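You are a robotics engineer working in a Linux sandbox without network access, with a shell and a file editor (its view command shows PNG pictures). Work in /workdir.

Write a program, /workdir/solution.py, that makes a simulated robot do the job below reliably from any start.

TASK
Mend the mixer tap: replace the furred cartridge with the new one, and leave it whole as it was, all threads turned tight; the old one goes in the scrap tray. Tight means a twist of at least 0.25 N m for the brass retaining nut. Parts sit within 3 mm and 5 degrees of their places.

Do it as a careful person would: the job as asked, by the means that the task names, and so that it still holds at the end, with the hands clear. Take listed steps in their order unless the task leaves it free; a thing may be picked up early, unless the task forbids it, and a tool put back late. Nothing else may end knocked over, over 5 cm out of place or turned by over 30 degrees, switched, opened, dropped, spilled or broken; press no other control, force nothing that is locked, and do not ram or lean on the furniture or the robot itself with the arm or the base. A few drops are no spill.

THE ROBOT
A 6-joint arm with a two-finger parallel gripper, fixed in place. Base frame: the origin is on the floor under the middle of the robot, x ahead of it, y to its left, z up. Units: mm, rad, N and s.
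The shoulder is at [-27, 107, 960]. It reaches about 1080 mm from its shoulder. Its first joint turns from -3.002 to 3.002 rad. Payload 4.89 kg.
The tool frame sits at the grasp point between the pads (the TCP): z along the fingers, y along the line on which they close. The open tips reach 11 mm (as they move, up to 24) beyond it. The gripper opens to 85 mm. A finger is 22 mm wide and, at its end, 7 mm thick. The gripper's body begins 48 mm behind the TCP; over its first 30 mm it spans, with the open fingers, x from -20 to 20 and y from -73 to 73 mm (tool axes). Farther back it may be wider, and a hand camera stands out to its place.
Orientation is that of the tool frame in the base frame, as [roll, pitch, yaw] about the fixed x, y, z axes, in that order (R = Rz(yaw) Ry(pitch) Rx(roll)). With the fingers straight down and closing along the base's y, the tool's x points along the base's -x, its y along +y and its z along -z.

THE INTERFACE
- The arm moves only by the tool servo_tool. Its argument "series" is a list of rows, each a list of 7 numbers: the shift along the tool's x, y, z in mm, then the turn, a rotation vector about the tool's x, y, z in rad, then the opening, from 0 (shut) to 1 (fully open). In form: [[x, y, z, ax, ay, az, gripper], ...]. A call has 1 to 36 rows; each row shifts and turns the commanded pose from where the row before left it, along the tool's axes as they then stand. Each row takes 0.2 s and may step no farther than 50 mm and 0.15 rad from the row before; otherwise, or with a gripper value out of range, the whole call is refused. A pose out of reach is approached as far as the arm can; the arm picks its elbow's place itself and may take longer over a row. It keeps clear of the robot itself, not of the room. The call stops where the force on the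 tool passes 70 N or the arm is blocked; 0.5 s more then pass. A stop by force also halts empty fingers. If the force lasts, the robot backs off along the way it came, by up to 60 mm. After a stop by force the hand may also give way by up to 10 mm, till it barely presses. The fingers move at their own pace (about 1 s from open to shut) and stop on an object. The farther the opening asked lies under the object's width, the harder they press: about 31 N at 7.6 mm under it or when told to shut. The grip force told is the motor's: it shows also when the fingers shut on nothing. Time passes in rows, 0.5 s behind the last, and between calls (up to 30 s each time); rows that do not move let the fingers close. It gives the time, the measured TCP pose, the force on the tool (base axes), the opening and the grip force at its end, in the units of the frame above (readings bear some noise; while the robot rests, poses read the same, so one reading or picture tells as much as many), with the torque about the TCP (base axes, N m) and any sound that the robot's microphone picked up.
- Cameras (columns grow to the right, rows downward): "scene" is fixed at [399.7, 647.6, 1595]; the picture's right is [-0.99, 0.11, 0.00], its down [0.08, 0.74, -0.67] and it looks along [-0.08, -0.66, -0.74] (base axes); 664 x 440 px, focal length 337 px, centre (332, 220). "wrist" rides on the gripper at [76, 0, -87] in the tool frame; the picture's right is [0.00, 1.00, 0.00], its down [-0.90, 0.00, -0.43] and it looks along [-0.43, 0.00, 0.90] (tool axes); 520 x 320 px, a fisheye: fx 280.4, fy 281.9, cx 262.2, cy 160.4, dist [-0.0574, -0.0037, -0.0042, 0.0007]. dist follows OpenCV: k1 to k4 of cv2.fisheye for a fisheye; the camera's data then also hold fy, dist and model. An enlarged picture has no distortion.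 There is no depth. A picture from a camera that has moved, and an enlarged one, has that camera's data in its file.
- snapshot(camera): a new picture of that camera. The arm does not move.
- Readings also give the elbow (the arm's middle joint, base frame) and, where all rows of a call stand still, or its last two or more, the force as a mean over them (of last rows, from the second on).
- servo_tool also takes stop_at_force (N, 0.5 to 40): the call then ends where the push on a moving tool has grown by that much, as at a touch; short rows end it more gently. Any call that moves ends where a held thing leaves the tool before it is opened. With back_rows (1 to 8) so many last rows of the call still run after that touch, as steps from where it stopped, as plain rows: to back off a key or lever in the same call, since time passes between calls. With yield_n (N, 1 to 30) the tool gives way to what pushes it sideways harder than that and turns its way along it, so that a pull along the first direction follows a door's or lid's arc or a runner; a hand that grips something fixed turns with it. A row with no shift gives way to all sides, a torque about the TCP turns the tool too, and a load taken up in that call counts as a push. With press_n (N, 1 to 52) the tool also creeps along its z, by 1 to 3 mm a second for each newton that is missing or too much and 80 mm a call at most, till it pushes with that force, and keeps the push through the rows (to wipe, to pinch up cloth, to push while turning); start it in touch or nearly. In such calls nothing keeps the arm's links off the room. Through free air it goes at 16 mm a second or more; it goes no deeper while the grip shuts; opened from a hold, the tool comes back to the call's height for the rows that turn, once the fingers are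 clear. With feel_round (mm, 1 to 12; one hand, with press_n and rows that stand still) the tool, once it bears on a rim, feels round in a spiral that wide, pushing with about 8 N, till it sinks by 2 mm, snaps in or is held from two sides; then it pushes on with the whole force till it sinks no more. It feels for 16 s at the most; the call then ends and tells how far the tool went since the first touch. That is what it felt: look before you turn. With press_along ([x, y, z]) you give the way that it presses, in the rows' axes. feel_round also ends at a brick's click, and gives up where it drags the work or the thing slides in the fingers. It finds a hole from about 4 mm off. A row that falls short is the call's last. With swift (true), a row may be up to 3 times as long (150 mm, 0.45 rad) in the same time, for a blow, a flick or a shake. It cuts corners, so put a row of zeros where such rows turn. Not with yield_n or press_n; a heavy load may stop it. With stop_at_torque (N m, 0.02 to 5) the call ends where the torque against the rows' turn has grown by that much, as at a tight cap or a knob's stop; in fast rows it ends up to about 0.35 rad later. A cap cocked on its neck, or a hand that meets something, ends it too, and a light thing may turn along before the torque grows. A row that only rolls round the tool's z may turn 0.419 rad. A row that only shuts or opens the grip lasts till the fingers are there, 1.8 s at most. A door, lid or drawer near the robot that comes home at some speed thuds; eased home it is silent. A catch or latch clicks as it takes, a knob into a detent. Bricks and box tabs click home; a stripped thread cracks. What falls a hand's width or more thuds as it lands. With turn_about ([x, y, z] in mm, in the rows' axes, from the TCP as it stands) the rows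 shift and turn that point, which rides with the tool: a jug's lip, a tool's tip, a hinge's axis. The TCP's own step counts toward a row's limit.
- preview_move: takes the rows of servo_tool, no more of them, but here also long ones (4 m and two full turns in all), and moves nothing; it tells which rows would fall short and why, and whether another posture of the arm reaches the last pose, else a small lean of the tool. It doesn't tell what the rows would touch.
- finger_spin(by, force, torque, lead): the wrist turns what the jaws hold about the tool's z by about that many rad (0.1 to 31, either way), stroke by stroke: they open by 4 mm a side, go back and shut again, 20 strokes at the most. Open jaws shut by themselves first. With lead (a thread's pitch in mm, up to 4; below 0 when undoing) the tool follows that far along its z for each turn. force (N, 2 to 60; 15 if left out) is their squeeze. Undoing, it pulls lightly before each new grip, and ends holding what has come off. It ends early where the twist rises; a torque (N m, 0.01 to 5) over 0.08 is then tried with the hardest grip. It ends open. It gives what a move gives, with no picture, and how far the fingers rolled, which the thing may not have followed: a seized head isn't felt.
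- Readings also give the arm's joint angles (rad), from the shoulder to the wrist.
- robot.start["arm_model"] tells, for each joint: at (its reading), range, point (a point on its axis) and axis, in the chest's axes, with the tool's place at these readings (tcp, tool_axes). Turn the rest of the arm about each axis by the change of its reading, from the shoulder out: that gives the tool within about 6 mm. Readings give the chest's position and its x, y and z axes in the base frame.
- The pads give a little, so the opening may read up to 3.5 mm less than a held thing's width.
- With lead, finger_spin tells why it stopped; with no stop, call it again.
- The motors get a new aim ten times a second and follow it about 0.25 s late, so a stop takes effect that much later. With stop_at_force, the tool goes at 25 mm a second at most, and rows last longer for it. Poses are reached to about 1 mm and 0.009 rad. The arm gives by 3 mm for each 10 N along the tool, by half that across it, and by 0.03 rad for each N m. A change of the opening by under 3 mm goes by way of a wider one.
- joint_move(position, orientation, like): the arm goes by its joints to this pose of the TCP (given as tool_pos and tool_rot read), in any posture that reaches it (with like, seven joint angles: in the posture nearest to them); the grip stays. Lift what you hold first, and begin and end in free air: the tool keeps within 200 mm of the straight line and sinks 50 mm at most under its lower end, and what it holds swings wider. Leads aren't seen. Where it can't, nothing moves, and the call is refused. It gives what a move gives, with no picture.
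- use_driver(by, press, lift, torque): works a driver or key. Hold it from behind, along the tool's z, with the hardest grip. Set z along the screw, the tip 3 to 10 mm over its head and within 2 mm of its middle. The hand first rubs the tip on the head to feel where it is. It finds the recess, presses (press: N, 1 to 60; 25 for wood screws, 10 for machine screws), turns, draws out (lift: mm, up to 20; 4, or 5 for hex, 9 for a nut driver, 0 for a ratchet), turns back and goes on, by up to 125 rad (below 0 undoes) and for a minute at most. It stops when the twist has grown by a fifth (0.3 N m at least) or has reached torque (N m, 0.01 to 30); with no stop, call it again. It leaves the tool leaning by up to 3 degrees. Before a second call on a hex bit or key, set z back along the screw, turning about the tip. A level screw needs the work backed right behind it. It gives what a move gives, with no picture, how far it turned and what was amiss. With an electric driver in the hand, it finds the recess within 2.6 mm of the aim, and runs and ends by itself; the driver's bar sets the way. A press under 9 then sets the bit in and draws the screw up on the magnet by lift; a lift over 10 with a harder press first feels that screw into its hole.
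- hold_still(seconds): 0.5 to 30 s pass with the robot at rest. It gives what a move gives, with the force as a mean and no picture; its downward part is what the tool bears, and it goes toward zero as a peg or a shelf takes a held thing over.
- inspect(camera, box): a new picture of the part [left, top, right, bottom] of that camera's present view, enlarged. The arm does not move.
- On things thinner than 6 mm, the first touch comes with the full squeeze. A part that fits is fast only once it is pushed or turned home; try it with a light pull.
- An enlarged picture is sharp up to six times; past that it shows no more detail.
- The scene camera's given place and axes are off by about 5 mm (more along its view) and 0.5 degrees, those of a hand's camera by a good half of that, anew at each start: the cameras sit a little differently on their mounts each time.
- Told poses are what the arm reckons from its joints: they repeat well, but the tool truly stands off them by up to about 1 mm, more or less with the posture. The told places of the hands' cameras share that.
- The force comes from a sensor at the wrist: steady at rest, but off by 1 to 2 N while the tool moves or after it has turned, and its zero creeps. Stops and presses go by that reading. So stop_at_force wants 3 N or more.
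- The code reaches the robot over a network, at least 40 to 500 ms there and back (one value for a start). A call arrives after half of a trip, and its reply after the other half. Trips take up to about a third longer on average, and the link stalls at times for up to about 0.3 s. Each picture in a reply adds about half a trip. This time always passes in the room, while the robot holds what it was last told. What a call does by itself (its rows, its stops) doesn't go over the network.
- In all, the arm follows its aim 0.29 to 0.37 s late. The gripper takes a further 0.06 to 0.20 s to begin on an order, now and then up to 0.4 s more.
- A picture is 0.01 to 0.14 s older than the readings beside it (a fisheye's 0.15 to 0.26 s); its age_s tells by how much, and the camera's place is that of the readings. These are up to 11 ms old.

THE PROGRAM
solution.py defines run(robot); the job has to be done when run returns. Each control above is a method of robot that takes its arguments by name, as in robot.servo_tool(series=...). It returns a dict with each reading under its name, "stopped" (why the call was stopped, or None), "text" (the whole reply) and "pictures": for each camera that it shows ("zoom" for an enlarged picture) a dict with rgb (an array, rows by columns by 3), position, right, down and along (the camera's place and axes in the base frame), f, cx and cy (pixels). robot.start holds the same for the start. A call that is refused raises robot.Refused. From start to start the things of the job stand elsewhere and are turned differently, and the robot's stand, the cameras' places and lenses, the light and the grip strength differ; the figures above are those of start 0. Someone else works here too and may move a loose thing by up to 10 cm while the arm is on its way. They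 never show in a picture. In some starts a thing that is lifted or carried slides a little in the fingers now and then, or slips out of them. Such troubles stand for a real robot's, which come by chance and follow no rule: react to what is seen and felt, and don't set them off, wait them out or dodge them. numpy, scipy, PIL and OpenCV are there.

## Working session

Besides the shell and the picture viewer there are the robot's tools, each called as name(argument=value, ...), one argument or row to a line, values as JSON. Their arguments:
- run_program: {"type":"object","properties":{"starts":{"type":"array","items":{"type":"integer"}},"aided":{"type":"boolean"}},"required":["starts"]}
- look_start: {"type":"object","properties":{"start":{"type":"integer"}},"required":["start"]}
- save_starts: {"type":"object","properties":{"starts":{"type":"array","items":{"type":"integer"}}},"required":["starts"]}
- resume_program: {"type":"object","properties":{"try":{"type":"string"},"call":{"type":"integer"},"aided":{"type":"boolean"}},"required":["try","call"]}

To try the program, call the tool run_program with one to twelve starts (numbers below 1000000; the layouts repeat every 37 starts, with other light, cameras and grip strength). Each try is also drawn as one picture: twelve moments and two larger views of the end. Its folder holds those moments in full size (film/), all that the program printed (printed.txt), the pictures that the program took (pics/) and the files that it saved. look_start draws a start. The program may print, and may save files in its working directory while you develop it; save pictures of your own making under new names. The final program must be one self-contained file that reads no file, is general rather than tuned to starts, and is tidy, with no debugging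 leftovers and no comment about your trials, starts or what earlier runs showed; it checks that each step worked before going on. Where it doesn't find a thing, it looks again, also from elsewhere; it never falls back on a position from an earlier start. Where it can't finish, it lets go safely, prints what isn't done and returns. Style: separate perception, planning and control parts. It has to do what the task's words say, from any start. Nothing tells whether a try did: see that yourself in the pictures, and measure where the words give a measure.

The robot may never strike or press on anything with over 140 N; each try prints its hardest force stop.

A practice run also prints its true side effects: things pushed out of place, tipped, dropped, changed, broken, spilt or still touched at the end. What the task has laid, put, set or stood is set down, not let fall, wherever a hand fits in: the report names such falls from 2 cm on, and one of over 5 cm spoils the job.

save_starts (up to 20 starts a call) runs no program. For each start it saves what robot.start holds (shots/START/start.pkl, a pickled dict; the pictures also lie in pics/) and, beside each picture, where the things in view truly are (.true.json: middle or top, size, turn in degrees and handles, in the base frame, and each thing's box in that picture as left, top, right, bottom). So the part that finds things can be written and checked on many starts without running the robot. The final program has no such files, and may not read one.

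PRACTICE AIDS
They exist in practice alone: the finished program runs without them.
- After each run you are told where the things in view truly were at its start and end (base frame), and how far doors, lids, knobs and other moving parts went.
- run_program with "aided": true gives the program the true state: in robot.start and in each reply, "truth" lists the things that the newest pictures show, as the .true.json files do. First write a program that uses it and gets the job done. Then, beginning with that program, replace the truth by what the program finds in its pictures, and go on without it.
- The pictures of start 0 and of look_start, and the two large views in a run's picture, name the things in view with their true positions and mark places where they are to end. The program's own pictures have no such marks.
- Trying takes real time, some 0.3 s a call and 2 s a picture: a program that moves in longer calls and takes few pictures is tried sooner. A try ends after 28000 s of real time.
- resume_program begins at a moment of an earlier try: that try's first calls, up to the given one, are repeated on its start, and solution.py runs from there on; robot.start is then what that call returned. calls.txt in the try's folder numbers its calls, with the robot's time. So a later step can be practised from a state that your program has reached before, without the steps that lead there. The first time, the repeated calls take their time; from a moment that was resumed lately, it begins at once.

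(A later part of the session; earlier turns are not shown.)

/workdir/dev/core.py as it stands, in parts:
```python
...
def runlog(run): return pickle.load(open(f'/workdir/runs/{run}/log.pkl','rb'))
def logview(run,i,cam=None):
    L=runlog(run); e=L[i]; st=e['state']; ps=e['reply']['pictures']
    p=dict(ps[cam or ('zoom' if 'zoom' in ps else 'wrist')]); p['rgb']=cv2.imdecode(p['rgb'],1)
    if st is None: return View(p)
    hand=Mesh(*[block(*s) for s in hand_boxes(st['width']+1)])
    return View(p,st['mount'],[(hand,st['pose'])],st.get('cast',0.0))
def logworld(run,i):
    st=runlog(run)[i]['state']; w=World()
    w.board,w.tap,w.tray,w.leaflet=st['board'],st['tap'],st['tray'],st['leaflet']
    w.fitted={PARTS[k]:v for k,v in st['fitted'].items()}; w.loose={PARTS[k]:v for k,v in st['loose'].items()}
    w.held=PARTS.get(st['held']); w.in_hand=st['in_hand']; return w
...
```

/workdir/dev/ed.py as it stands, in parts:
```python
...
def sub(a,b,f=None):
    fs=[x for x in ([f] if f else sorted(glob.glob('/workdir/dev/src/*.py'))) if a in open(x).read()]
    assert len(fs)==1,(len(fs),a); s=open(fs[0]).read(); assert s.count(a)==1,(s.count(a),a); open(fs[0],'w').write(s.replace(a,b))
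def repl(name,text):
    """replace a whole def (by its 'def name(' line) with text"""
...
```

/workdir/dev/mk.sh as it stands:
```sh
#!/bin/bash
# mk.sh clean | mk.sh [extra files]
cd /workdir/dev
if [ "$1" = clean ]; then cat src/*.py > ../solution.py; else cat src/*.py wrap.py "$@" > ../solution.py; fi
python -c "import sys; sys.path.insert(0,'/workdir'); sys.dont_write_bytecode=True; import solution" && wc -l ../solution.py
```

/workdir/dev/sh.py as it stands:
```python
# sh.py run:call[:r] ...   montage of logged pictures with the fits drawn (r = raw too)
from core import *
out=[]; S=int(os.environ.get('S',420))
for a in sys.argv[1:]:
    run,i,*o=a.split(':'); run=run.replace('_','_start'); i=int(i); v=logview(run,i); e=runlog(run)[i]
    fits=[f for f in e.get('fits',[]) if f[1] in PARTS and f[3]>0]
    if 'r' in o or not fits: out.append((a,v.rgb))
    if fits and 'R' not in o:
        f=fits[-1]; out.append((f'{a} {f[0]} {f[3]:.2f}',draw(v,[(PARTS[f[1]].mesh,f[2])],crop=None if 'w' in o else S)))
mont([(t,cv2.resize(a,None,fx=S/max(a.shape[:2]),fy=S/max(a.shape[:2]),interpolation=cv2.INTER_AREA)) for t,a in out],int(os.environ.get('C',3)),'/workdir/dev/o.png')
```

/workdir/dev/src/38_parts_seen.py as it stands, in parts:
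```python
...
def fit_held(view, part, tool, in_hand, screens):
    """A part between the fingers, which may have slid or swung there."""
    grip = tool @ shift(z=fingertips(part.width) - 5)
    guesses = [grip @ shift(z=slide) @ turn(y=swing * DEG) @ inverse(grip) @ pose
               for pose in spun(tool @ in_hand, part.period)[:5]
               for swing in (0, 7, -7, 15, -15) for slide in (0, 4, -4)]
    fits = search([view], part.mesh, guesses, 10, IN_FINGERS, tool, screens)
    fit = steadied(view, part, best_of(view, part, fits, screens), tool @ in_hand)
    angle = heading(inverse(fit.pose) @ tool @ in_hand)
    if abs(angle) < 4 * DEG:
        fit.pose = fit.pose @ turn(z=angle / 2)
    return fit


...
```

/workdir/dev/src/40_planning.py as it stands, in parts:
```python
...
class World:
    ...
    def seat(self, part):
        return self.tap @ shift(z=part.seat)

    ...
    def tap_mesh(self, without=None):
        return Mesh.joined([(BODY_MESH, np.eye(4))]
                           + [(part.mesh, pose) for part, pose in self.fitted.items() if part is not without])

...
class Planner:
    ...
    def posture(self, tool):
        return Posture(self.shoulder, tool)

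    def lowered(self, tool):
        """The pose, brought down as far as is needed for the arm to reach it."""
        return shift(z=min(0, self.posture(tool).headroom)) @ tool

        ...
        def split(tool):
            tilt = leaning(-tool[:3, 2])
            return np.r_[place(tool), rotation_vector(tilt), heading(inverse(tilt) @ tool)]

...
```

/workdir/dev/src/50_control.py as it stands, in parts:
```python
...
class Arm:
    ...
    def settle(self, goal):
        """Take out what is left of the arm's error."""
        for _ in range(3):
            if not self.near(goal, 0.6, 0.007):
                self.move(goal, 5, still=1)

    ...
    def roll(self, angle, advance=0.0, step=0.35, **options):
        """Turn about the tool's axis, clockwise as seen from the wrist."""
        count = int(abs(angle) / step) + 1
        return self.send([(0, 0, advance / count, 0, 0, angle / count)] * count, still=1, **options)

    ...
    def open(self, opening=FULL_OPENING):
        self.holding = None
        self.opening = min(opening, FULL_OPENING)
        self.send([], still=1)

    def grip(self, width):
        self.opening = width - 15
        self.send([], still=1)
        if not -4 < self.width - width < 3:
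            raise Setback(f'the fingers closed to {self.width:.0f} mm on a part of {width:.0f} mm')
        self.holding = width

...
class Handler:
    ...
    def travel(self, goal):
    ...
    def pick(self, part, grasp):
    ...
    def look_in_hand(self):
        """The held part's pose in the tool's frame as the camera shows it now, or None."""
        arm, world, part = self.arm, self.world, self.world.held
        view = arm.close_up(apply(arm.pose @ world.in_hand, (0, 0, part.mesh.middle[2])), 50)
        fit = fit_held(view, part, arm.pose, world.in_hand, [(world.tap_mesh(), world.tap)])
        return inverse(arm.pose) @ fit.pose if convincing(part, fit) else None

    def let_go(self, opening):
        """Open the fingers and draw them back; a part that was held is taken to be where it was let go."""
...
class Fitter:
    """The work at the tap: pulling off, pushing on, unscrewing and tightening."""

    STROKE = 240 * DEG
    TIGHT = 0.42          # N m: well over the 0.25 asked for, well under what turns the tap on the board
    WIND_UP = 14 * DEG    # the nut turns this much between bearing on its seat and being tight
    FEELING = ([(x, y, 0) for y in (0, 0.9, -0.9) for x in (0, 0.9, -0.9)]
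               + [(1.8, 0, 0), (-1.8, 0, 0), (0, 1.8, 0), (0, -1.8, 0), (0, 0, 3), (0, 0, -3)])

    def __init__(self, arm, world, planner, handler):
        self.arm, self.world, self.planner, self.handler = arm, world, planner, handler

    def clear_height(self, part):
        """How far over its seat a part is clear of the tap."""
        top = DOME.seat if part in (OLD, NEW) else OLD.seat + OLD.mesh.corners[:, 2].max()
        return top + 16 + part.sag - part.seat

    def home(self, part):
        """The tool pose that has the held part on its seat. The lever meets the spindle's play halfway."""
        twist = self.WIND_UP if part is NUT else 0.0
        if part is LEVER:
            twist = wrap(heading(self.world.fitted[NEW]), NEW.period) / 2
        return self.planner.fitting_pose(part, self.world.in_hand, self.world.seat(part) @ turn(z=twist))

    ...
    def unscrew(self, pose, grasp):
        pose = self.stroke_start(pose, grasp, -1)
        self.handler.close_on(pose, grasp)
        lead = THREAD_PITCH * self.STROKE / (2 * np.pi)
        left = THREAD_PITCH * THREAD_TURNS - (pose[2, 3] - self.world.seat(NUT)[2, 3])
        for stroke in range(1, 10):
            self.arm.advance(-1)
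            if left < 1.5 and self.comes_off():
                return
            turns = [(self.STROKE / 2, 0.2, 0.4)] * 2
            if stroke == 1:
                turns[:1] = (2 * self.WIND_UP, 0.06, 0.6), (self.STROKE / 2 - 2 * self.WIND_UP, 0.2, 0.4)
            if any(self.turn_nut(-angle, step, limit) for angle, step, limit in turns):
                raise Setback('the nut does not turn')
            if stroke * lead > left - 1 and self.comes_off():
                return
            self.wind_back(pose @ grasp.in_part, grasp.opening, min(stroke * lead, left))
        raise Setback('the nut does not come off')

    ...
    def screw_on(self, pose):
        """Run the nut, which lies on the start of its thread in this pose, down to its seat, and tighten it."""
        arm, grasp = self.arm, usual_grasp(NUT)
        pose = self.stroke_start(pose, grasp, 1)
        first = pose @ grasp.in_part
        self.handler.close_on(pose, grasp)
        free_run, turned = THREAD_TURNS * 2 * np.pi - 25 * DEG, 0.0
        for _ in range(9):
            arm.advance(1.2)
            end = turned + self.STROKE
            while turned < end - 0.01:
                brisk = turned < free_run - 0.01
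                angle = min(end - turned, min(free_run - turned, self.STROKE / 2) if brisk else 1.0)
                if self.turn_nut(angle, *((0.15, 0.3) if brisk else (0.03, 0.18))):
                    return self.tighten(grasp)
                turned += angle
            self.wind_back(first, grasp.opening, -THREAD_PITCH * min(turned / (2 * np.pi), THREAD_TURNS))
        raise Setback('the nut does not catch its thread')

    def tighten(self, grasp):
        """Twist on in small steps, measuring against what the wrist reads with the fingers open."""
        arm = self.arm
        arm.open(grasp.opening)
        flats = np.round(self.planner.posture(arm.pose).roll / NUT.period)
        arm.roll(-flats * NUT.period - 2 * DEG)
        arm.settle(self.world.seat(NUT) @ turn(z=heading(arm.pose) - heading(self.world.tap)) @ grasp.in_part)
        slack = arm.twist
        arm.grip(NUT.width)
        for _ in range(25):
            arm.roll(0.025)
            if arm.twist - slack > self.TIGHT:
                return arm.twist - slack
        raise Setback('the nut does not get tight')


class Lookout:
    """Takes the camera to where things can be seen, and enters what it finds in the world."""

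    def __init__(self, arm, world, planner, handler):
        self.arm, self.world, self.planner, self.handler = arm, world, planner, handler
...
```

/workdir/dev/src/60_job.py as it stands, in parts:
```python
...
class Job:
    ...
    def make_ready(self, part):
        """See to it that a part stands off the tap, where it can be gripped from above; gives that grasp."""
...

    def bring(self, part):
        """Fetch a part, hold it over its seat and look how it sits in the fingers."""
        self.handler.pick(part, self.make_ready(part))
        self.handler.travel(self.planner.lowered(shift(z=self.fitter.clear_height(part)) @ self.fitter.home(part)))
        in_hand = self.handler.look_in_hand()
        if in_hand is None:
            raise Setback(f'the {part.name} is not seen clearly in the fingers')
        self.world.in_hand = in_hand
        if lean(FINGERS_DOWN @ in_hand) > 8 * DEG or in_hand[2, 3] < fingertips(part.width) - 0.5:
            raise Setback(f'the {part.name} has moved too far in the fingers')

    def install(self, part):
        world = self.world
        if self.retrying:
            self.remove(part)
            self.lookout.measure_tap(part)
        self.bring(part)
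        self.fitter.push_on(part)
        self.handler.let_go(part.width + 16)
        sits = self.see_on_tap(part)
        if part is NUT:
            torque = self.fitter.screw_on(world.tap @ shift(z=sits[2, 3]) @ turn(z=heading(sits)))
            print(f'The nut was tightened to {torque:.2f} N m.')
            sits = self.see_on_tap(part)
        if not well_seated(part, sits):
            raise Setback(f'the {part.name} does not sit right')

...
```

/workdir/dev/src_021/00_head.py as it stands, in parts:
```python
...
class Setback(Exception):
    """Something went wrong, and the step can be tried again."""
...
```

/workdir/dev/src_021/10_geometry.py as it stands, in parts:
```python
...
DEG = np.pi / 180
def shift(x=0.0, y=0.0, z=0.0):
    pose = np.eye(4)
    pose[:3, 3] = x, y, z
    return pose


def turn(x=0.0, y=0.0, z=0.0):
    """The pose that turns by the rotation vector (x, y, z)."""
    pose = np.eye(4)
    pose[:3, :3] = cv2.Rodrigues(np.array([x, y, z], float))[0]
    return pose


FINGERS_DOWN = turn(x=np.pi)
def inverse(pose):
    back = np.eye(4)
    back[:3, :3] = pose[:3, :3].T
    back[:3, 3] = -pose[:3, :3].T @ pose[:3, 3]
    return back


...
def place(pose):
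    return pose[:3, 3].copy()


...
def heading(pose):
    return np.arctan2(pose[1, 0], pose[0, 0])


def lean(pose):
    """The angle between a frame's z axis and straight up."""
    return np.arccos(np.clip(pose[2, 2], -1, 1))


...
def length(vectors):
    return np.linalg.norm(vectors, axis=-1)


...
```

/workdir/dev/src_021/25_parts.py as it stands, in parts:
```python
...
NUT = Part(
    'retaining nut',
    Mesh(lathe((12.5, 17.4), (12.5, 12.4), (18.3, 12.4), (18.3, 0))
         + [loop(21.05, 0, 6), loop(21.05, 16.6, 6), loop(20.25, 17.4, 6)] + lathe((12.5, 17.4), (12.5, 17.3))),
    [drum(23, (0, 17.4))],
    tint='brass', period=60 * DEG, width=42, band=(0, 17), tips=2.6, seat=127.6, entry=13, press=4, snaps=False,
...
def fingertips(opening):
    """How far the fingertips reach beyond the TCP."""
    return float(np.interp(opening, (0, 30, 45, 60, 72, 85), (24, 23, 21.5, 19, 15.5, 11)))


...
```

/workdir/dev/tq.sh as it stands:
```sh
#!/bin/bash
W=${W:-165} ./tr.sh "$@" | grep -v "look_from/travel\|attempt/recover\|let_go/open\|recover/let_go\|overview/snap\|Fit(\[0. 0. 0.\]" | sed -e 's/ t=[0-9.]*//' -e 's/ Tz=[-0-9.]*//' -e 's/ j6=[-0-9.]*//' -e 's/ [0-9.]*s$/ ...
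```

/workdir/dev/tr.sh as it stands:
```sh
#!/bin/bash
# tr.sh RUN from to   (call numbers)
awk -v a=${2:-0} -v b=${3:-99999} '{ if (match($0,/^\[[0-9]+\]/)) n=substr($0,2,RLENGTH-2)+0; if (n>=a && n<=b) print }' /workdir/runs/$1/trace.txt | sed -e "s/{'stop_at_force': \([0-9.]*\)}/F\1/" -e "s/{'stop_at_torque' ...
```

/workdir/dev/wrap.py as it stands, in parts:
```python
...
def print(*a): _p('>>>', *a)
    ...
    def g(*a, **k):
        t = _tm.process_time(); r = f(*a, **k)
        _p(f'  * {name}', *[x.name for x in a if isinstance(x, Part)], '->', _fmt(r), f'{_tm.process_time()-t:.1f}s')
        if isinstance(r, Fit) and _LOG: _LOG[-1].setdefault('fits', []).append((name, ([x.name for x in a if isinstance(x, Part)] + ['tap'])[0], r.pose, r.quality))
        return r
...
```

```bash
cd /workdir/dev; cat > p.py <<'E'
from ed import *
sub('''    STROKE = 240 * DEG
''','''    STROKE = 240 * DEG
    BITE = 60 * DEG       # the most that is turned in one go, since the sensor's zero changes as the wrist rolls
''')
sub('''            turns = [(self.STROKE / 2, 0.2, 0.4)] * 2
            if stroke == 1:
                turns[:1] = (2 * self.WIND_UP, 0.06, 0.6), (self.STROKE / 2 - 2 * self.WIND_UP, 0.2, 0.4)
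''','''            turns = [(self.BITE, 0.18, 0.4)] * round(self.STROKE / self.BITE)
            if stroke == 1:
                turns[:1] = (self.BITE / 2, 0.06, 0.65), (self.BITE / 2, 0.18, 0.4)
''')
sub("angle = min(end - turned, min(free_run - turned, self.STROKE / 2) if brisk else 1.0)","angle = min(self.BITE, (min(end, free_run) if brisk else end) - turned)")
repl('tighten','''
    def tighten(self, grasp):
        """Twist on in small steps, measuring against what the wrist reads with the fingers open; gives the twist."""
        arm = self.arm
        arm.open(grasp.opening)
        for _ in range(4):
            flats = np.round(self.planner.posture(arm.pose).roll / NUT.period)
            arm.roll(-flats * NUT.period - 2 * DEG)
            arm.settle(self.world.seat(NUT) @ turn(z=heading(arm.pose) - heading(self.world.tap)) @ grasp.in_part)
            slack = arm.twist
            arm.grip(NUT.width)
            for _ in range(25):
                if arm.twist - slack < self.TIGHT:
                    arm.roll(0.025)
            strained = arm.twist
            arm.open(grasp.opening)
            if strained - arm.twist > 0.85 * self.TIGHT:
                return strained - arm.twist
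        raise Setback('the nut does not get tight')
''')
sub('''            print(f'The nut was tightened to {torque:.2f} N m.')
''','''            print(f'The nut was tightened to {torque:.2f} N m.')
            self.handler.let_go(part.width + 16)
''')
E
python p.py; W=150 ./tq.sh 028_start11 255 285 | grep -B7 -A4 "closed to"; n=$(grep -B4 "not seen clearly" ../runs/029_start111/trace.txt | grep -o "^\[[0-9]*\]" | tail -1 | tr -d '[]'); W=150 ./tq.sh 029_start111 $((n-4)) $((n+14)); S=450 C=3 python sh.py 029_111:$n:r
```

```text
[256] close_on/travel n3 p=[908.2 -148.9 859.6] F=[-0.3 -2.0 0.1] w=70.5 
[257] close_on/travel n2 p=[908.0 -148.9 828.7] F=[0.2 -2.2 0.2] w=70.5 
[258] close_on/feel n11 F5 p=[908.2 -149.0 775.2] F=[0.1 0.0 -0.8] w=70.5 
[259] close_on/settle n2 p=[908.3 -149.2 774.2] F=[-0.1 -0.1 -0.8] w=70.5 
[260] close_on/settle n2 p=[908.3 -149.2 774.2] F=[-0.2 -0.2 -0.9] w=70.5 
[261] close_on/settle n2 p=[907.9 -148.1 774.2] F=[-0.2 -0.3 -0.8] w=70.5 
[262] close_on/grip n1 p=[907.9 -148.1 774.2] F=[-0.4 0.0 -0.9] w=39.1 
>>> Setback (fit the dome): the fingers closed to 39 mm on a part of 54 mm.
[268] look
 TRUE chrome dome cover [941.0 -212.0 762.0] -133.0 0 [749.0 775.0]
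 * fit_standing dome -> Fit([ 910.5 -137.2 750.6] b[ 89.5 -220.5 -0. ] h-0.1 l0.0 q=0.22/0.20 seen=514)
[270] look
[316] close_on/grip n1 p=[764.6 495.8 772.5] F=[0.2 0.1 -0.8] w=48.6 
[317] bring/pick n5 p=[764.5 495.7 796.3] F=[-0.3 -0.3 -1.4] w=48.3 
[318] bring/travel n9 p=[764.8 496.2 976.4] F=[-0.2 -0.3 -1.6] w=48.3 
[319] bring/travel n8 p=[830.3 375.8 981.8] F=[-0.4 0.3 -1.2] w=48.3 
[320] look_in_hand/close_up inspect
 * fit_held lever -> Fit([834.5 375.8 952.6] b[ -4.4 -0.6 203.8] h-10.6 l22.2 q=0.48/0.40 seen=414)
>>> Setback (fit the lever): the lever is not seen clearly in the fingers.
[322] recover/rise n3 p=[830.0 376.1 1026.3] F=[0.0 -0.2 -1.9] w=48.3 
 * fitting_grasp lever -> Grasp([ 0. 0. 23.3] z[0.0 -0.0 -1.0] y[0.0 -1.0 0.0] 65)
[323] set_down/travel n12 p=[764.8 505.3 882.2] F=[-0.4 -0.8 -1.3] w=48.3 
[324] set_down/travel n4 p=[765.0 505.2 822.8] F=[-0.6 0.0 -1.5] w=48.3 
[325] set_down/feel n10 F5 p=[765.1 505.3 796.7] F=[0.8 -0.3 0.4] w=48.3 STOP9
[326] put_down/set_down n2 p=[765.2 505.8 821.5] F=[0.0 -0.3 -1.5] w=48.3 
 * fitting_grasp lever -> Grasp([ 0. 0. 23.3] z[0.0 -0.0 -1.0] y[0.0 -1.0 0.0] 65)
[327] set_down/travel n4 p=[765.2 506.1 902.2] F=[0.6 -0.2 -1.6] w=48.3 
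[328] set_down/travel n14 p=[746.2 254.3 901.2] F=[0.5 0.0 -1.3] w=48.3 
[329] set_down/travel n5 p=[745.5 255.6 822.6] F=[0.0 0.1 -0.4] w=48.3 
[330] set_down/feel n10 F5 p=[745.6 255.4 796.4] F=[0.2 0.5 0.0] w=48.3 STOP9
[331] put_down/set_down n2 p=[745.1 255.4 822.6] F=[-0.3 -0.2 -2.1] w=48.3 
 * fitting_grasp lever -> Grasp([-0. 0. 23.3] z[0.0 -0.0 -1.0] y[0.26 -0.97 0.0] 65)
[332] set_down/travel n3 p=[745.0 255.3 881.9] F=[0.0 -0.2 -2.0] w=48.3 
[333] set_down/travel n7 p=[735.6 155.4 882.3] F=[0.8 -0.7 -2.4] w=48.3 
[334] set_down/travel n4 p=[734.5 155.5 821.8] F=[-0.1 -1.8 -2.6] w=48.3 
```

View /workdir/dev/o.png

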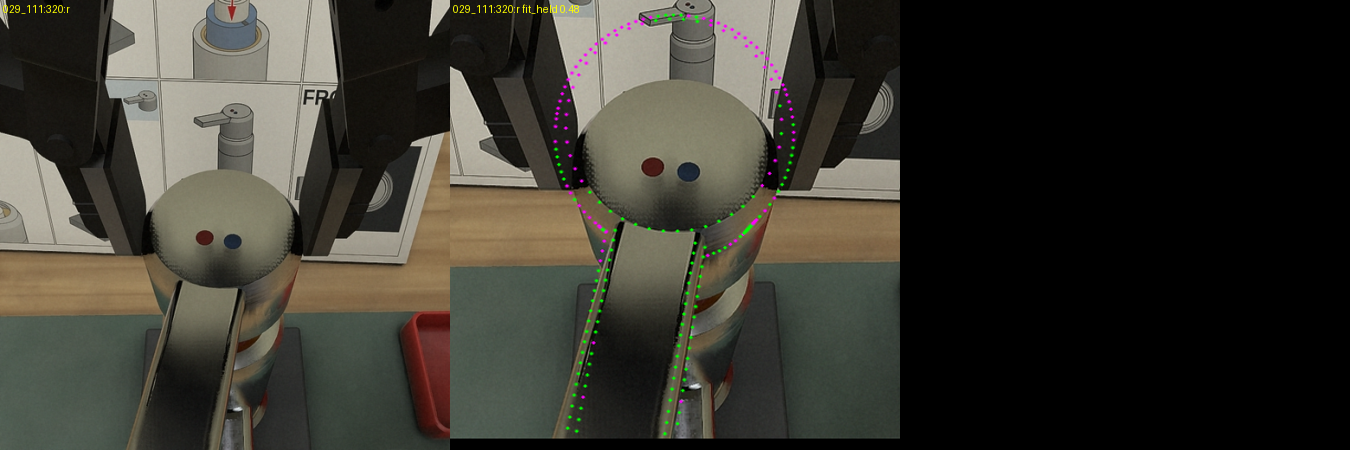

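```bash
cd /workdir/dev; cat > p.py <<'E'
from ed import *
sub("for slide in (0, 4, -4)]","for slide in np.arange(-4, part.sag + 10, 4)]")
repl('bring','''
    def bring(self, part):
        """Fetch a part, hold it over its seat and look how it sits in the fingers."""
        self.handler.pick(part, self.make_ready(part))
        self.handler.travel(self.planner.lowered(shift(z=self.fitter.clear_height(part)) @ self.fitter.home(part)))
        gripped, seen = self.world.in_hand, self.handler.look_in_hand()
        if seen is None:
            raise Setback(f'the {part.name} is not seen clearly in the fingers')
        self.world.in_hand = seen
        tips_stick_out = seen[2, 3] < fingertips(part.width) - 0.5
        if tips_stick_out or length(place(seen) - place(gripped)) > 9 or lean(FINGERS_DOWN @ seen) > 8 * DEG:
            raise Setback(f'the {part.name} has moved too far in the fingers')
''')
E
python p.py; cat > t5.py <<'E'
from core import *
import time
for d in sorted(glob.glob('/workdir/runs/029*')):
    run=d.split('/')[-1]; out=[]
    for i,e in enumerate(runlog(run)):
        for f in e.get('fits',[]):
            if f[0]=='fit_held':
                w=logworld(run,i); T=e['state']['pose']; g=fit_held(logview(run,i),w.held,T,w.in_hand,[(w.tap_mesh(),w.tap)])
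                dd=place(inverse(T)@g.pose)-place(w.in_hand)
                if length(dd)>1.2 or length(place(g.pose)-place(f[2]))>.3: out.append(f'{i} {f[1][-5:]} {f[3]:.2f}->{g.quality:.2f} {dd.round(1)} chg {length(place(g.pose)-place(f[2])):.1f}')
    print(run,out)
E
OMP_NUM_THREADS=1 python t5.py; cat src/10_geometry.py src/35_scene.py; sed -n 1,24p src/38_parts_seen.py
```

```text
029_start100 []
029_start101 []
029_start102 []
029_start103 []
029_start104 []
029_start105 ['171 ridge 0.71->0.71 [0.7 0.  5.1] chg 0.0']
029_start106 []
029_start107 []
029_start108 []
029_start109 []
029_start110 []
029_start111 ['320 lever 0.48->0.88 [ 1.9  0.5 24.5] chg 19.9']
# ======================================================================================================
# Geometry
# ======================================================================================================

UP = np.array([0.0, 0.0, 1.0])
DEG = np.pi / 180


def shift(x=0.0, y=0.0, z=0.0):
    pose = np.eye(4)
    pose[:3, 3] = x, y, z
    return pose


def turn(x=0.0, y=0.0, z=0.0):
    """The pose that turns by the rotation vector (x, y, z)."""
    pose = np.eye(4)
    pose[:3, :3] = cv2.Rodrigues(np.array([x, y, z], float))[0]
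    return pose


FINGERS_DOWN = turn(x=np.pi)


def inverse(pose):
    back = np.eye(4)
    back[:3, :3] = pose[:3, :3].T
    back[:3, 3] = -pose[:3, :3].T @ pose[:3, 3]
    return back


def apply(pose, points):
    return np.asarray(points, float) @ pose[:3, :3].T + pose[:3, 3]


def place(pose):
    return pose[:3, 3].copy()


def moved_to(pose, point):
    pose = pose.copy()
    pose[:3, 3] = point
    return pose


def at_height(pose, z):
    return moved_to(pose, (pose[0, 3], pose[1, 3], z))


def rotation_vector(pose):
    return Rotation.from_matrix(pose[:3, :3]).as_rotvec()


def blend(pose, other, share):
    change = inverse(pose) @ other
    return pose @ shift(*share * place(change)) @ turn(*share * rotation_vector(change))


def heading(pose):
    return np.arctan2(pose[1, 0], pose[0, 0])


def lean(pose):
    """The angle between a frame's z axis and straight up."""
    return np.arccos(np.clip(pose[2, 2], -1, 1))


def wrap(angle, period=2 * np.pi):
    return (angle + period / 2) % period - period / 2


def length(vectors):
    return np.linalg.norm(vectors, axis=-1)


def unit(vectors):
    return vectors / (length(vectors)[..., None] + 1e-12)


def leaning(direction):
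    """The shortest turn that takes straight up to the given direction."""
    axis = np.cross(UP, direction)
    return turn(*unit(axis) * np.arctan2(length(axis), direction[2]))


def levelled(pose):
    """The same pose with its z axis set straight up by the shortest turn."""
    return moved_to(inverse(leaning(pose[:3, 2])) @ pose, place(pose))


# ---- Colours

TINTS = {'red': ((1, -1, 0), 0.5), 'blue': ((-1, 0, 1), 0.18), 'brass': ((0, 1, -1), 0.52)}
BOARD_HUE = np.array([-0.03, 0.06, -0.03])


def tint_strength(log, tint):
    return log @ np.array(TINTS[tint][0], np.float32)


def tinted(log, tint):
    return tint_strength(log, tint) > TINTS[tint][1]


def colour_agrees(view, part, pose, screens):
    """Whether the surface of a part in this pose shows the part's colour."""
    radii, heights = (part.width / 2 - 1, part.width / 2 - 3), np.linspace(*part.band, 4)
    points = apply(pose, np.concatenate([loop(r, z)[::3] for r in radii for z in heights]))
    colours = sample(view.log, view.project(points[view.shows(points, screens)]))
    if len(colours) < 10:
        return False
    return tinted(colours, part.tint).mean() > 0.25 if part.tint else tinted(colours, 'blue').mean() < 0.25


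def pixel_grid(view):
    return np.dstack(np.meshgrid(*(np.arange(n) for n in view.size)))


def silhouettes(view, placed):
    """A mask of the pixels that these placed meshes cover, roughly."""
    mask = np.zeros(view.rgb.shape[:2], np.uint8)
    for mesh, pose in placed:
        for skin in mesh.skins:
            pixels = view.project(apply(pose, np.concatenate(skin)))
            cv2.fillConvexPoly(mask, cv2.convexHull(pixels.astype(np.int32)), 1)
    return cv2.dilate(mask, np.ones((7, 7))) > 0


def changed(view, earlier, level):
    """A mask of what differs from an earlier view that was taken from about the same place."""
    before = sample(earlier.log, earlier.project(view.on_level(pixel_grid(view), level)))
    before = before + np.median(view.log - before, axis=(0, 1))
    near = np.ones((3, 3))
    return np.maximum(view.log - cv2.dilate(before, near), cv2.erode(before, near) - view.log).max(-1) > 0.13


def patches(views, masks, level):
    """Where the masks' patches lie on a level; those that are large and that several views agree on come first."""
    found = []
    for view, mask in zip(views, masks):
        mask = cv2.morphologyEx(mask.astype(np.uint8), cv2.MORPH_CLOSE, np.ones((5, 5)))
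        _, _, stats, centres = cv2.connectedComponentsWithStats(mask)
        found += [(view.on_level(centre, level), np.sqrt(area))
                  for centre, area in zip(centres[1:], stats[1:, cv2.CC_STAT_AREA]) if area >= 12]
    while found:
        points, weights = (np.array(column) for column in zip(*found))
        near = length(points[:, None] - points) < 35
        group = near[np.argmax(near @ weights)]
        yield np.average(points[group], axis=0, weights=weights[group])
        found = list(itertools.compress(found, ~group))


# ---- The board, the leaflet and the tray

def plan_grid(frame, xs, ys, cell):
    x, y = np.meshgrid(np.arange(*xs, cell), np.arange(*ys, cell))
    return apply(frame, np.dstack([x, y, np.zeros_like(x)]))


def from_above(views, points, measure, screens=()):
    """The sum over the views of a colour measure at a grid of points."""
    return sum(view.shows(points.reshape(-1, 3), screens).reshape(points.shape[:2])
               * measure(sample(view.log, view.project(points))) for view in views).astype(np.float32)


def best_match(plan, pattern, radius, cell, angles):
    """Where, and turned how, a pattern (a function of x and y) matches a plan view best: score, cell and angle."""
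    steps = np.arange(-(radius // cell), radius // cell + 1) * cell
    x, y = np.meshgrid(steps, steps)
    matches = []
    for angle in angles:
        kernel = pattern(x * np.cos(angle) + y * np.sin(angle), y * np.cos(angle) - x * np.sin(angle))
        scores = cv2.filter2D(plan, -1, kernel / np.abs(kernel).sum(), borderType=cv2.BORDER_CONSTANT)
        _, score, _, (column, row) = cv2.minMaxLoc(scores)
        matches.append((score, (row, column), angle))
    return max(matches)


def find_board(views, levels):
    """The likeliest pose of the green board on the wood, as the frame of a tap whose spout faces the robot."""
    half_x, half_y = np.ptp(BOARD[0]) / 2, np.ptp(BOARD[1]) / 2

    def pattern(x, y):
        outside = np.maximum(abs(x) - half_x, abs(y) - half_y)
        return np.clip(-outside / 5, -1, 1) * (outside < 40) * ((abs(y) > PLATE[1][1]) | (outside > -20))

    def green(log):
        return np.clip(log[..., 1] - np.maximum(log[..., 0], log[..., 2] - 0.1), -0.15, 0.15)

    matches = []
    for level in levels:
        points = plan_grid(shift(z=level), (100, 1300), (-1000, 1000), 10)
        score, cell, angle = best_match(from_above(views, points, green), pattern, 340, 10, np.arange(0, 180, 3) * DEG)
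        matches.append((score, tuple(points[cell]), angle))
    _, middle, angle = max(matches)
    to_robot = np.arctan2(-middle[1], -middle[0])
    return shift(*middle) @ turn(z=to_robot + wrap(angle - to_robot, np.pi)) @ shift(x=-np.mean(BOARD[0]))


def colour_cast(view, board):
    """By how much the light and the camera tint the board."""
    points = plan_grid(board, *BOARD[:2], 10).reshape(-1, 3)
    colours = sample(view.log, view.project(points[view.shows(points)]))
    return np.median(colours - colours.mean(1, keepdims=True), axis=0) - BOARD_HUE


def find_leaflet(views, board, screens):
    """The pose of the front foot of the pale leaflet that stands behind the board, or None."""
    def pattern(x, y):
        return np.clip(-x / 4, -1, 1) * (abs(x) < 28) * (abs(y) < LEAFLET[1][1])

    table = board @ shift(z=BOARD[2][0])
    beside = apply(table, [(x, y, 0) for x in range(-70, 120, 10) for y in (-300, 290)])
    wood = np.median([tint_strength(sample(view.log, view.project(beside)), 'blue') for view in views])
    points = plan_grid(table, (-420, BOARD[0][0] - 8), (-600, 600), 4)
    plan = from_above(views, points, lambda log: np.clip((tint_strength(log, 'blue') - wood - 0.2) * 10, -1, 1), screens)
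    score, cell, angle = best_match(plan, pattern, 220, 4, np.arange(-40, 41) * DEG)
    return moved_to(board @ turn(z=angle), points[cell]) if score > 0.5 else None


def find_tray(views, level, screens):
    masks = [tinted(view.log, 'red') for view in views]
    for point in itertools.islice(patches(views, masks, level + TRAY_MESH.middle[2]), 3):
        poses = [shift(*point[:2], level) @ turn(z=angle) for angle in np.arange(0, 180, 5) * DEG]
        clearest = sorted(views, key=lambda view: -view.shows(apply(poses[0], TRAY_MESH.corners), screens).mean()
                          * view.pixels_per_mm(point))
        fit = search(clearest, TRAY_MESH, poses, 40, screens=screens)[0]
        if fit.quality > 0.4 and fit.seen > 250:
            return levelled(at_height(fit.pose, level))
    return None


# ---- Fine marks

def find_dots(view, lever, reach):
    """The pixels of the lever's red and blue dots, sought within `reach` mm of where they are expected."""
    cell = 0.2
    steps = np.arange(-20, 21) * cell
    radius = np.hypot(*np.meshgrid(steps, steps))
    dot, rim = radius < 2, (radius > 2.9) & (radius < 4)
    grids, plans, scores = [], [], []
    for tint, spot in LEVER_DOTS.items():
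        grids.append(plan_grid(lever @ shift(*spot), (-reach - 4, reach + 4), (-reach - 4, reach + 4), cell))
        plans.append(tint_strength(sample(view.log, view.project(grids[-1])), tint))
        scores.append(cv2.filter2D(plans[-1], -1, dot / dot.sum() - rim / rim.sum())[20:-20, 20:-20])
    _, score, _, (column, row) = cv2.minMaxLoc(np.minimum(*scores))
    if score < 0.12:
        return None
    window = np.s_[row:row + 41, column:column + 41]
    middles = []
    for grid, plan in zip(grids, plans):
        halfway = (np.median(plan[window][dot]) + np.median(plan[window][rim])) / 2
        middles.append(grid[window][(plan[window] > halfway) & (radius < 3.4)].mean(0))
    return view.project(middles)


def solve_mount(sightings, lever):
    """From views of the lever's dots: how the hand camera sits on its mount, the lever's pose, and the misfits."""
    def poses(x):
        return shift(*x[:3]) @ turn(*x[3:6] / 1000), lever @ shift(*x[6:9]) @ turn(z=x[9] / 100)

    def misfits(x):
        mount, pose = poses(x)
        dots = apply(pose, list(LEVER_DOTS.values()))
        for view, _ in sightings:
            view.mount = mount
        return np.array([(view.project(dots) - pixels) / view.pixels_per_mm(dots[0]) for view, pixels in sightings])

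    usual = np.array([3, 3, 3, 6, 6, 6, 30, 30, 30, 5])
    x = least_squares(lambda x: np.r_[misfits(x).ravel() / 0.2, x / usual], np.zeros(10), loss='soft_l1').x
    return *poses(x), length(misfits(x)).max(1)


def align_teeth(view, pose):
    """The ring's pose, turned about its axis so that a tooth lies on its x axis."""
    angles = np.arange(720) * np.pi / 360
    rim = np.array([np.c_[r * np.cos(angles), r * np.sin(angles), np.full(720, RING.band[1])] for r in (15.4, 15.8)])
    redness = tint_strength(sample(view.log, view.project(apply(pose, rim))), 'red').mean(0)
    return pose @ turn(z=np.angle(redness @ np.exp(1j * RING_TEETH * angles)) / RING_TEETH)


def align_marks(view, part, pose):
    """A cartridge's pose, turned by a quarter if that brings its y axis onto the dark marks on its shoulder."""
    def darkness(option):
        contrasts = [0.1]
        for side in (90, 270):
            points = np.array([apply(option @ turn(z=(side + aside) * DEG), [(r, 0, 42.2) for r in (13.5, 15, 16.3)])
                               for aside in (0, -17, 17)])
            seen = view.shows(points.reshape(-1, 3), [(part.mesh, option)]).reshape(3, 3).all(0)
            if seen.any():
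                mark, *beside = sample(view.log, view.project(points[:, seen]))[..., 2].mean(1)
                contrasts.append(min(beside) - mark)
        return max(contrasts)

    return max((pose, pose @ turn(z=np.pi / 2)), key=darkness)


# ---- The tap and its parts

GOOD_FIT = 0.58
SEATED = (2, 2, 4, 0.05, 0.05, 0.2)
IN_FINGERS = (8, 1, 8, 0.02, 0.3, 0.3)


def convincing(part, fit):
```

```bash
cd /workdir/dev; ./mk.sh clean; awk 'length>120{print FILENAME":"FNR": "$0}' src/*.py; python - <<'E'
import re,ast,collections
s=open('/workdir/solution.py').read(); t=ast.parse(s)
C=collections.Counter(re.findall(r'[A-Za-z_]\w*',s))
names=set()
for n in ast.walk(t):
    if isinstance(n,(ast.FunctionDef,ast.ClassDef)): names.add(n.name)
    if isinstance(n,ast.Name) and isinstance(n.ctx,ast.Store): names.add(n.id)
    if isinstance(n,ast.Attribute) and isinstance(n.ctx,ast.Store): names.add(n.attr)
print('once',[n for n in names if C[n]==1])
for f in ast.walk(t):
    if isinstance(f,ast.FunctionDef):
        st={n.id for n in ast.walk(f) if isinstance(n,ast.Name) and isinstance(n.ctx,ast.Store)}|{a.arg for a in f.args.args}
        ld={n.id for n in ast.walk(f) if isinstance(n,ast.Name) and isinstance(n.ctx,ast.Load)}
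        if st-ld-{'_','self'}: print(f.name,st-ld)
print(re.findall(r'\n{4,}',s), [l for l in s.split('\n') if l!=l.rstrip()])
E
grep -n "^# [A-Z-]" ../solution.py; grep -n " # " ../solution.py | sed 's/.*# //' 
```

```text
2146 ../solution.py
src/35_scene.py:126:     plan = from_above(views, points, lambda log: np.clip((tint_strength(log, 'blue') - wood - 0.2) * 10, -1, 1), screens)
src/40_planning.py:267:                 if not posture.possible or apart_from is not None and unit(eye - point) @ unit(apart_from - point) > 0.9:
once []
[] []
34:# Geometry
124:# Shapes: surface meshes for seeing, simple solids for keeping clear
354:# Perception
430:# ---- Fitting a mesh to the edges in pictures
569:# ---- Colours
631:# ---- The board, the leaflet and the tray
711:# ---- Fine marks
776:# ---- The tap and its parts
927:# Planning
1358:# Control
1945:# The job
its telling colour, if it has one
the turn about its axis after which it looks the same
across the sides that the fingers hold
from where to where those sides run, over its foot
the fingertips' height over its foot in the usual grip
its foot's height over the board when it is fitted
how far over the seat the close fit begins
the push that sends it home
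whether it is heard to go home
it rocks back onto its foot from this lean
how it can lie other than on its foot
in the board's frame; it fills an alcove
the share of the expected edges that was found
the same for the edges of the direction that fares worst
the length of the expected edges
in the tap's frame
where something unknown was met while putting a part down
the tool poses of grasps that have just failed
the tool's pose in the part's frame
the least height over the board at which anything is moved sideways
the width of what the fingers should be holding
the most that is turned in one go, since the sensor's zero changes as the wrist rolls
N m: well over the 0.25 asked for, well under what turns the tap on the board
the nut turns this much between bearing on its seat and being tight
```

```bash
cd /workdir/dev; ls; wc -l src/*.py; awk 'length>120{print FILENAME":"FNR": "$0}' src/*.py; cat mk.sh; cat ed.py
```

```text
a1.py
a2.py
a3.py
a4.py
a5.py
a6.py
both.py
cal.pkl
cal1.py
core.py
dims.py
dims2.py
drops.py
e1.py
e2.py
e3.py
e4.py
e5.py
e6.py
ed.py
fa.py
fb.py
fb1.txt
fb2.txt
ins.py
ins2.py
ins3.py
layouts.pkl
lib0.py
mk.sh
mont.py
o.png
p.py
peek.py
pl.py
pr.py
pr.sh
sh.py
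show.py
src
src_015
src_017
src_021
t1.py
t2.py
t3.py
t4.py
t5.py
tq.py
tq.sh
tr.sh
wrap.py
x_reach.py
    32 src/00_head.py
    90 src/10_geometry.py
   102 src/20_shapes.py
   128 src/25_parts.py
   216 src/30_view.py
   191 src/35_scene.py
   166 src/38_parts_seen.py
   431 src/40_planning.py
   587 src/50_control.py
   203 src/60_job.py
  2146 total
src/35_scene.py:126:     plan = from_above(views, points, lambda log: np.clip((tint_strength(log, 'blue') - wood - 0.2) * 10, -1, 1), screens)
src/40_planning.py:267:                 if not posture.possible or apart_from is not None and unit(eye - point) @ unit(apart_from - point) > 0.9:
#!/bin/bash
# mk.sh clean | mk.sh [extra files]
cd /workdir/dev
if [ "$1" = clean ]; then cat src/*.py > ../solution.py; else cat src/*.py wrap.py "$@" > ../solution.py; fi
python -c "import sys; sys.path.insert(0,'/workdir'); sys.dont_write_bytecode=True; import solution" && wc -l ../solution.py
import glob
def sub(a,b,f=None):
    fs=[x for x in ([f] if f else sorted(glob.glob('/workdir/dev/src/*.py'))) if a in open(x).read()]
    assert len(fs)==1,(len(fs),a); s=open(fs[0]).read(); assert s.count(a)==1,(s.count(a),a); open(fs[0],'w').write(s.replace(a,b))
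def repl(name,text):
    """replace a whole def (by its 'def name(' line) with text"""
    hits=[]
    for f in sorted(glob.glob('/workdir/dev/src/*.py')):
        L=open(f).read().split('\n')
        hits+=[(f,L,i) for i,l in enumerate(L) if l.strip().startswith(f'def {name}(')]
    assert len(hits)==1,(name,len(hits)); f,L,i=hits[0]; ind=len(L[i])-len(L[i].lstrip()); j=i+1
    while j<len(L) and (not L[j].strip() or len(L[j])-len(L[j].lstrip())>ind): j+=1
    if text.strip():
        while not L[j-1].strip(): j-=1
        L[i:j]=text.strip('\n').split('\n')
    else: L[i:j]=[]
    open(f,'w').write('\n'.join(L))
if __name__=='__main__':
    import sys
    for name in sys.argv[1:]:
      for f in sorted(glob.glob('/workdir/dev/src/*.py')):
        L=open(f).read().split('\n')
        for i,l in enumerate(L):
            if l.strip().startswith((f'def {name}(',f'class {name}:')):
                ind=len(l)-len(l.lstrip()); j=i+1
                while j<len(L) and (not L[j].strip() or len(L[j])-len(L[j].lstrip())>ind): j+=1
                print('\n'.join(L[i:j]).rstrip()+'\n')
```

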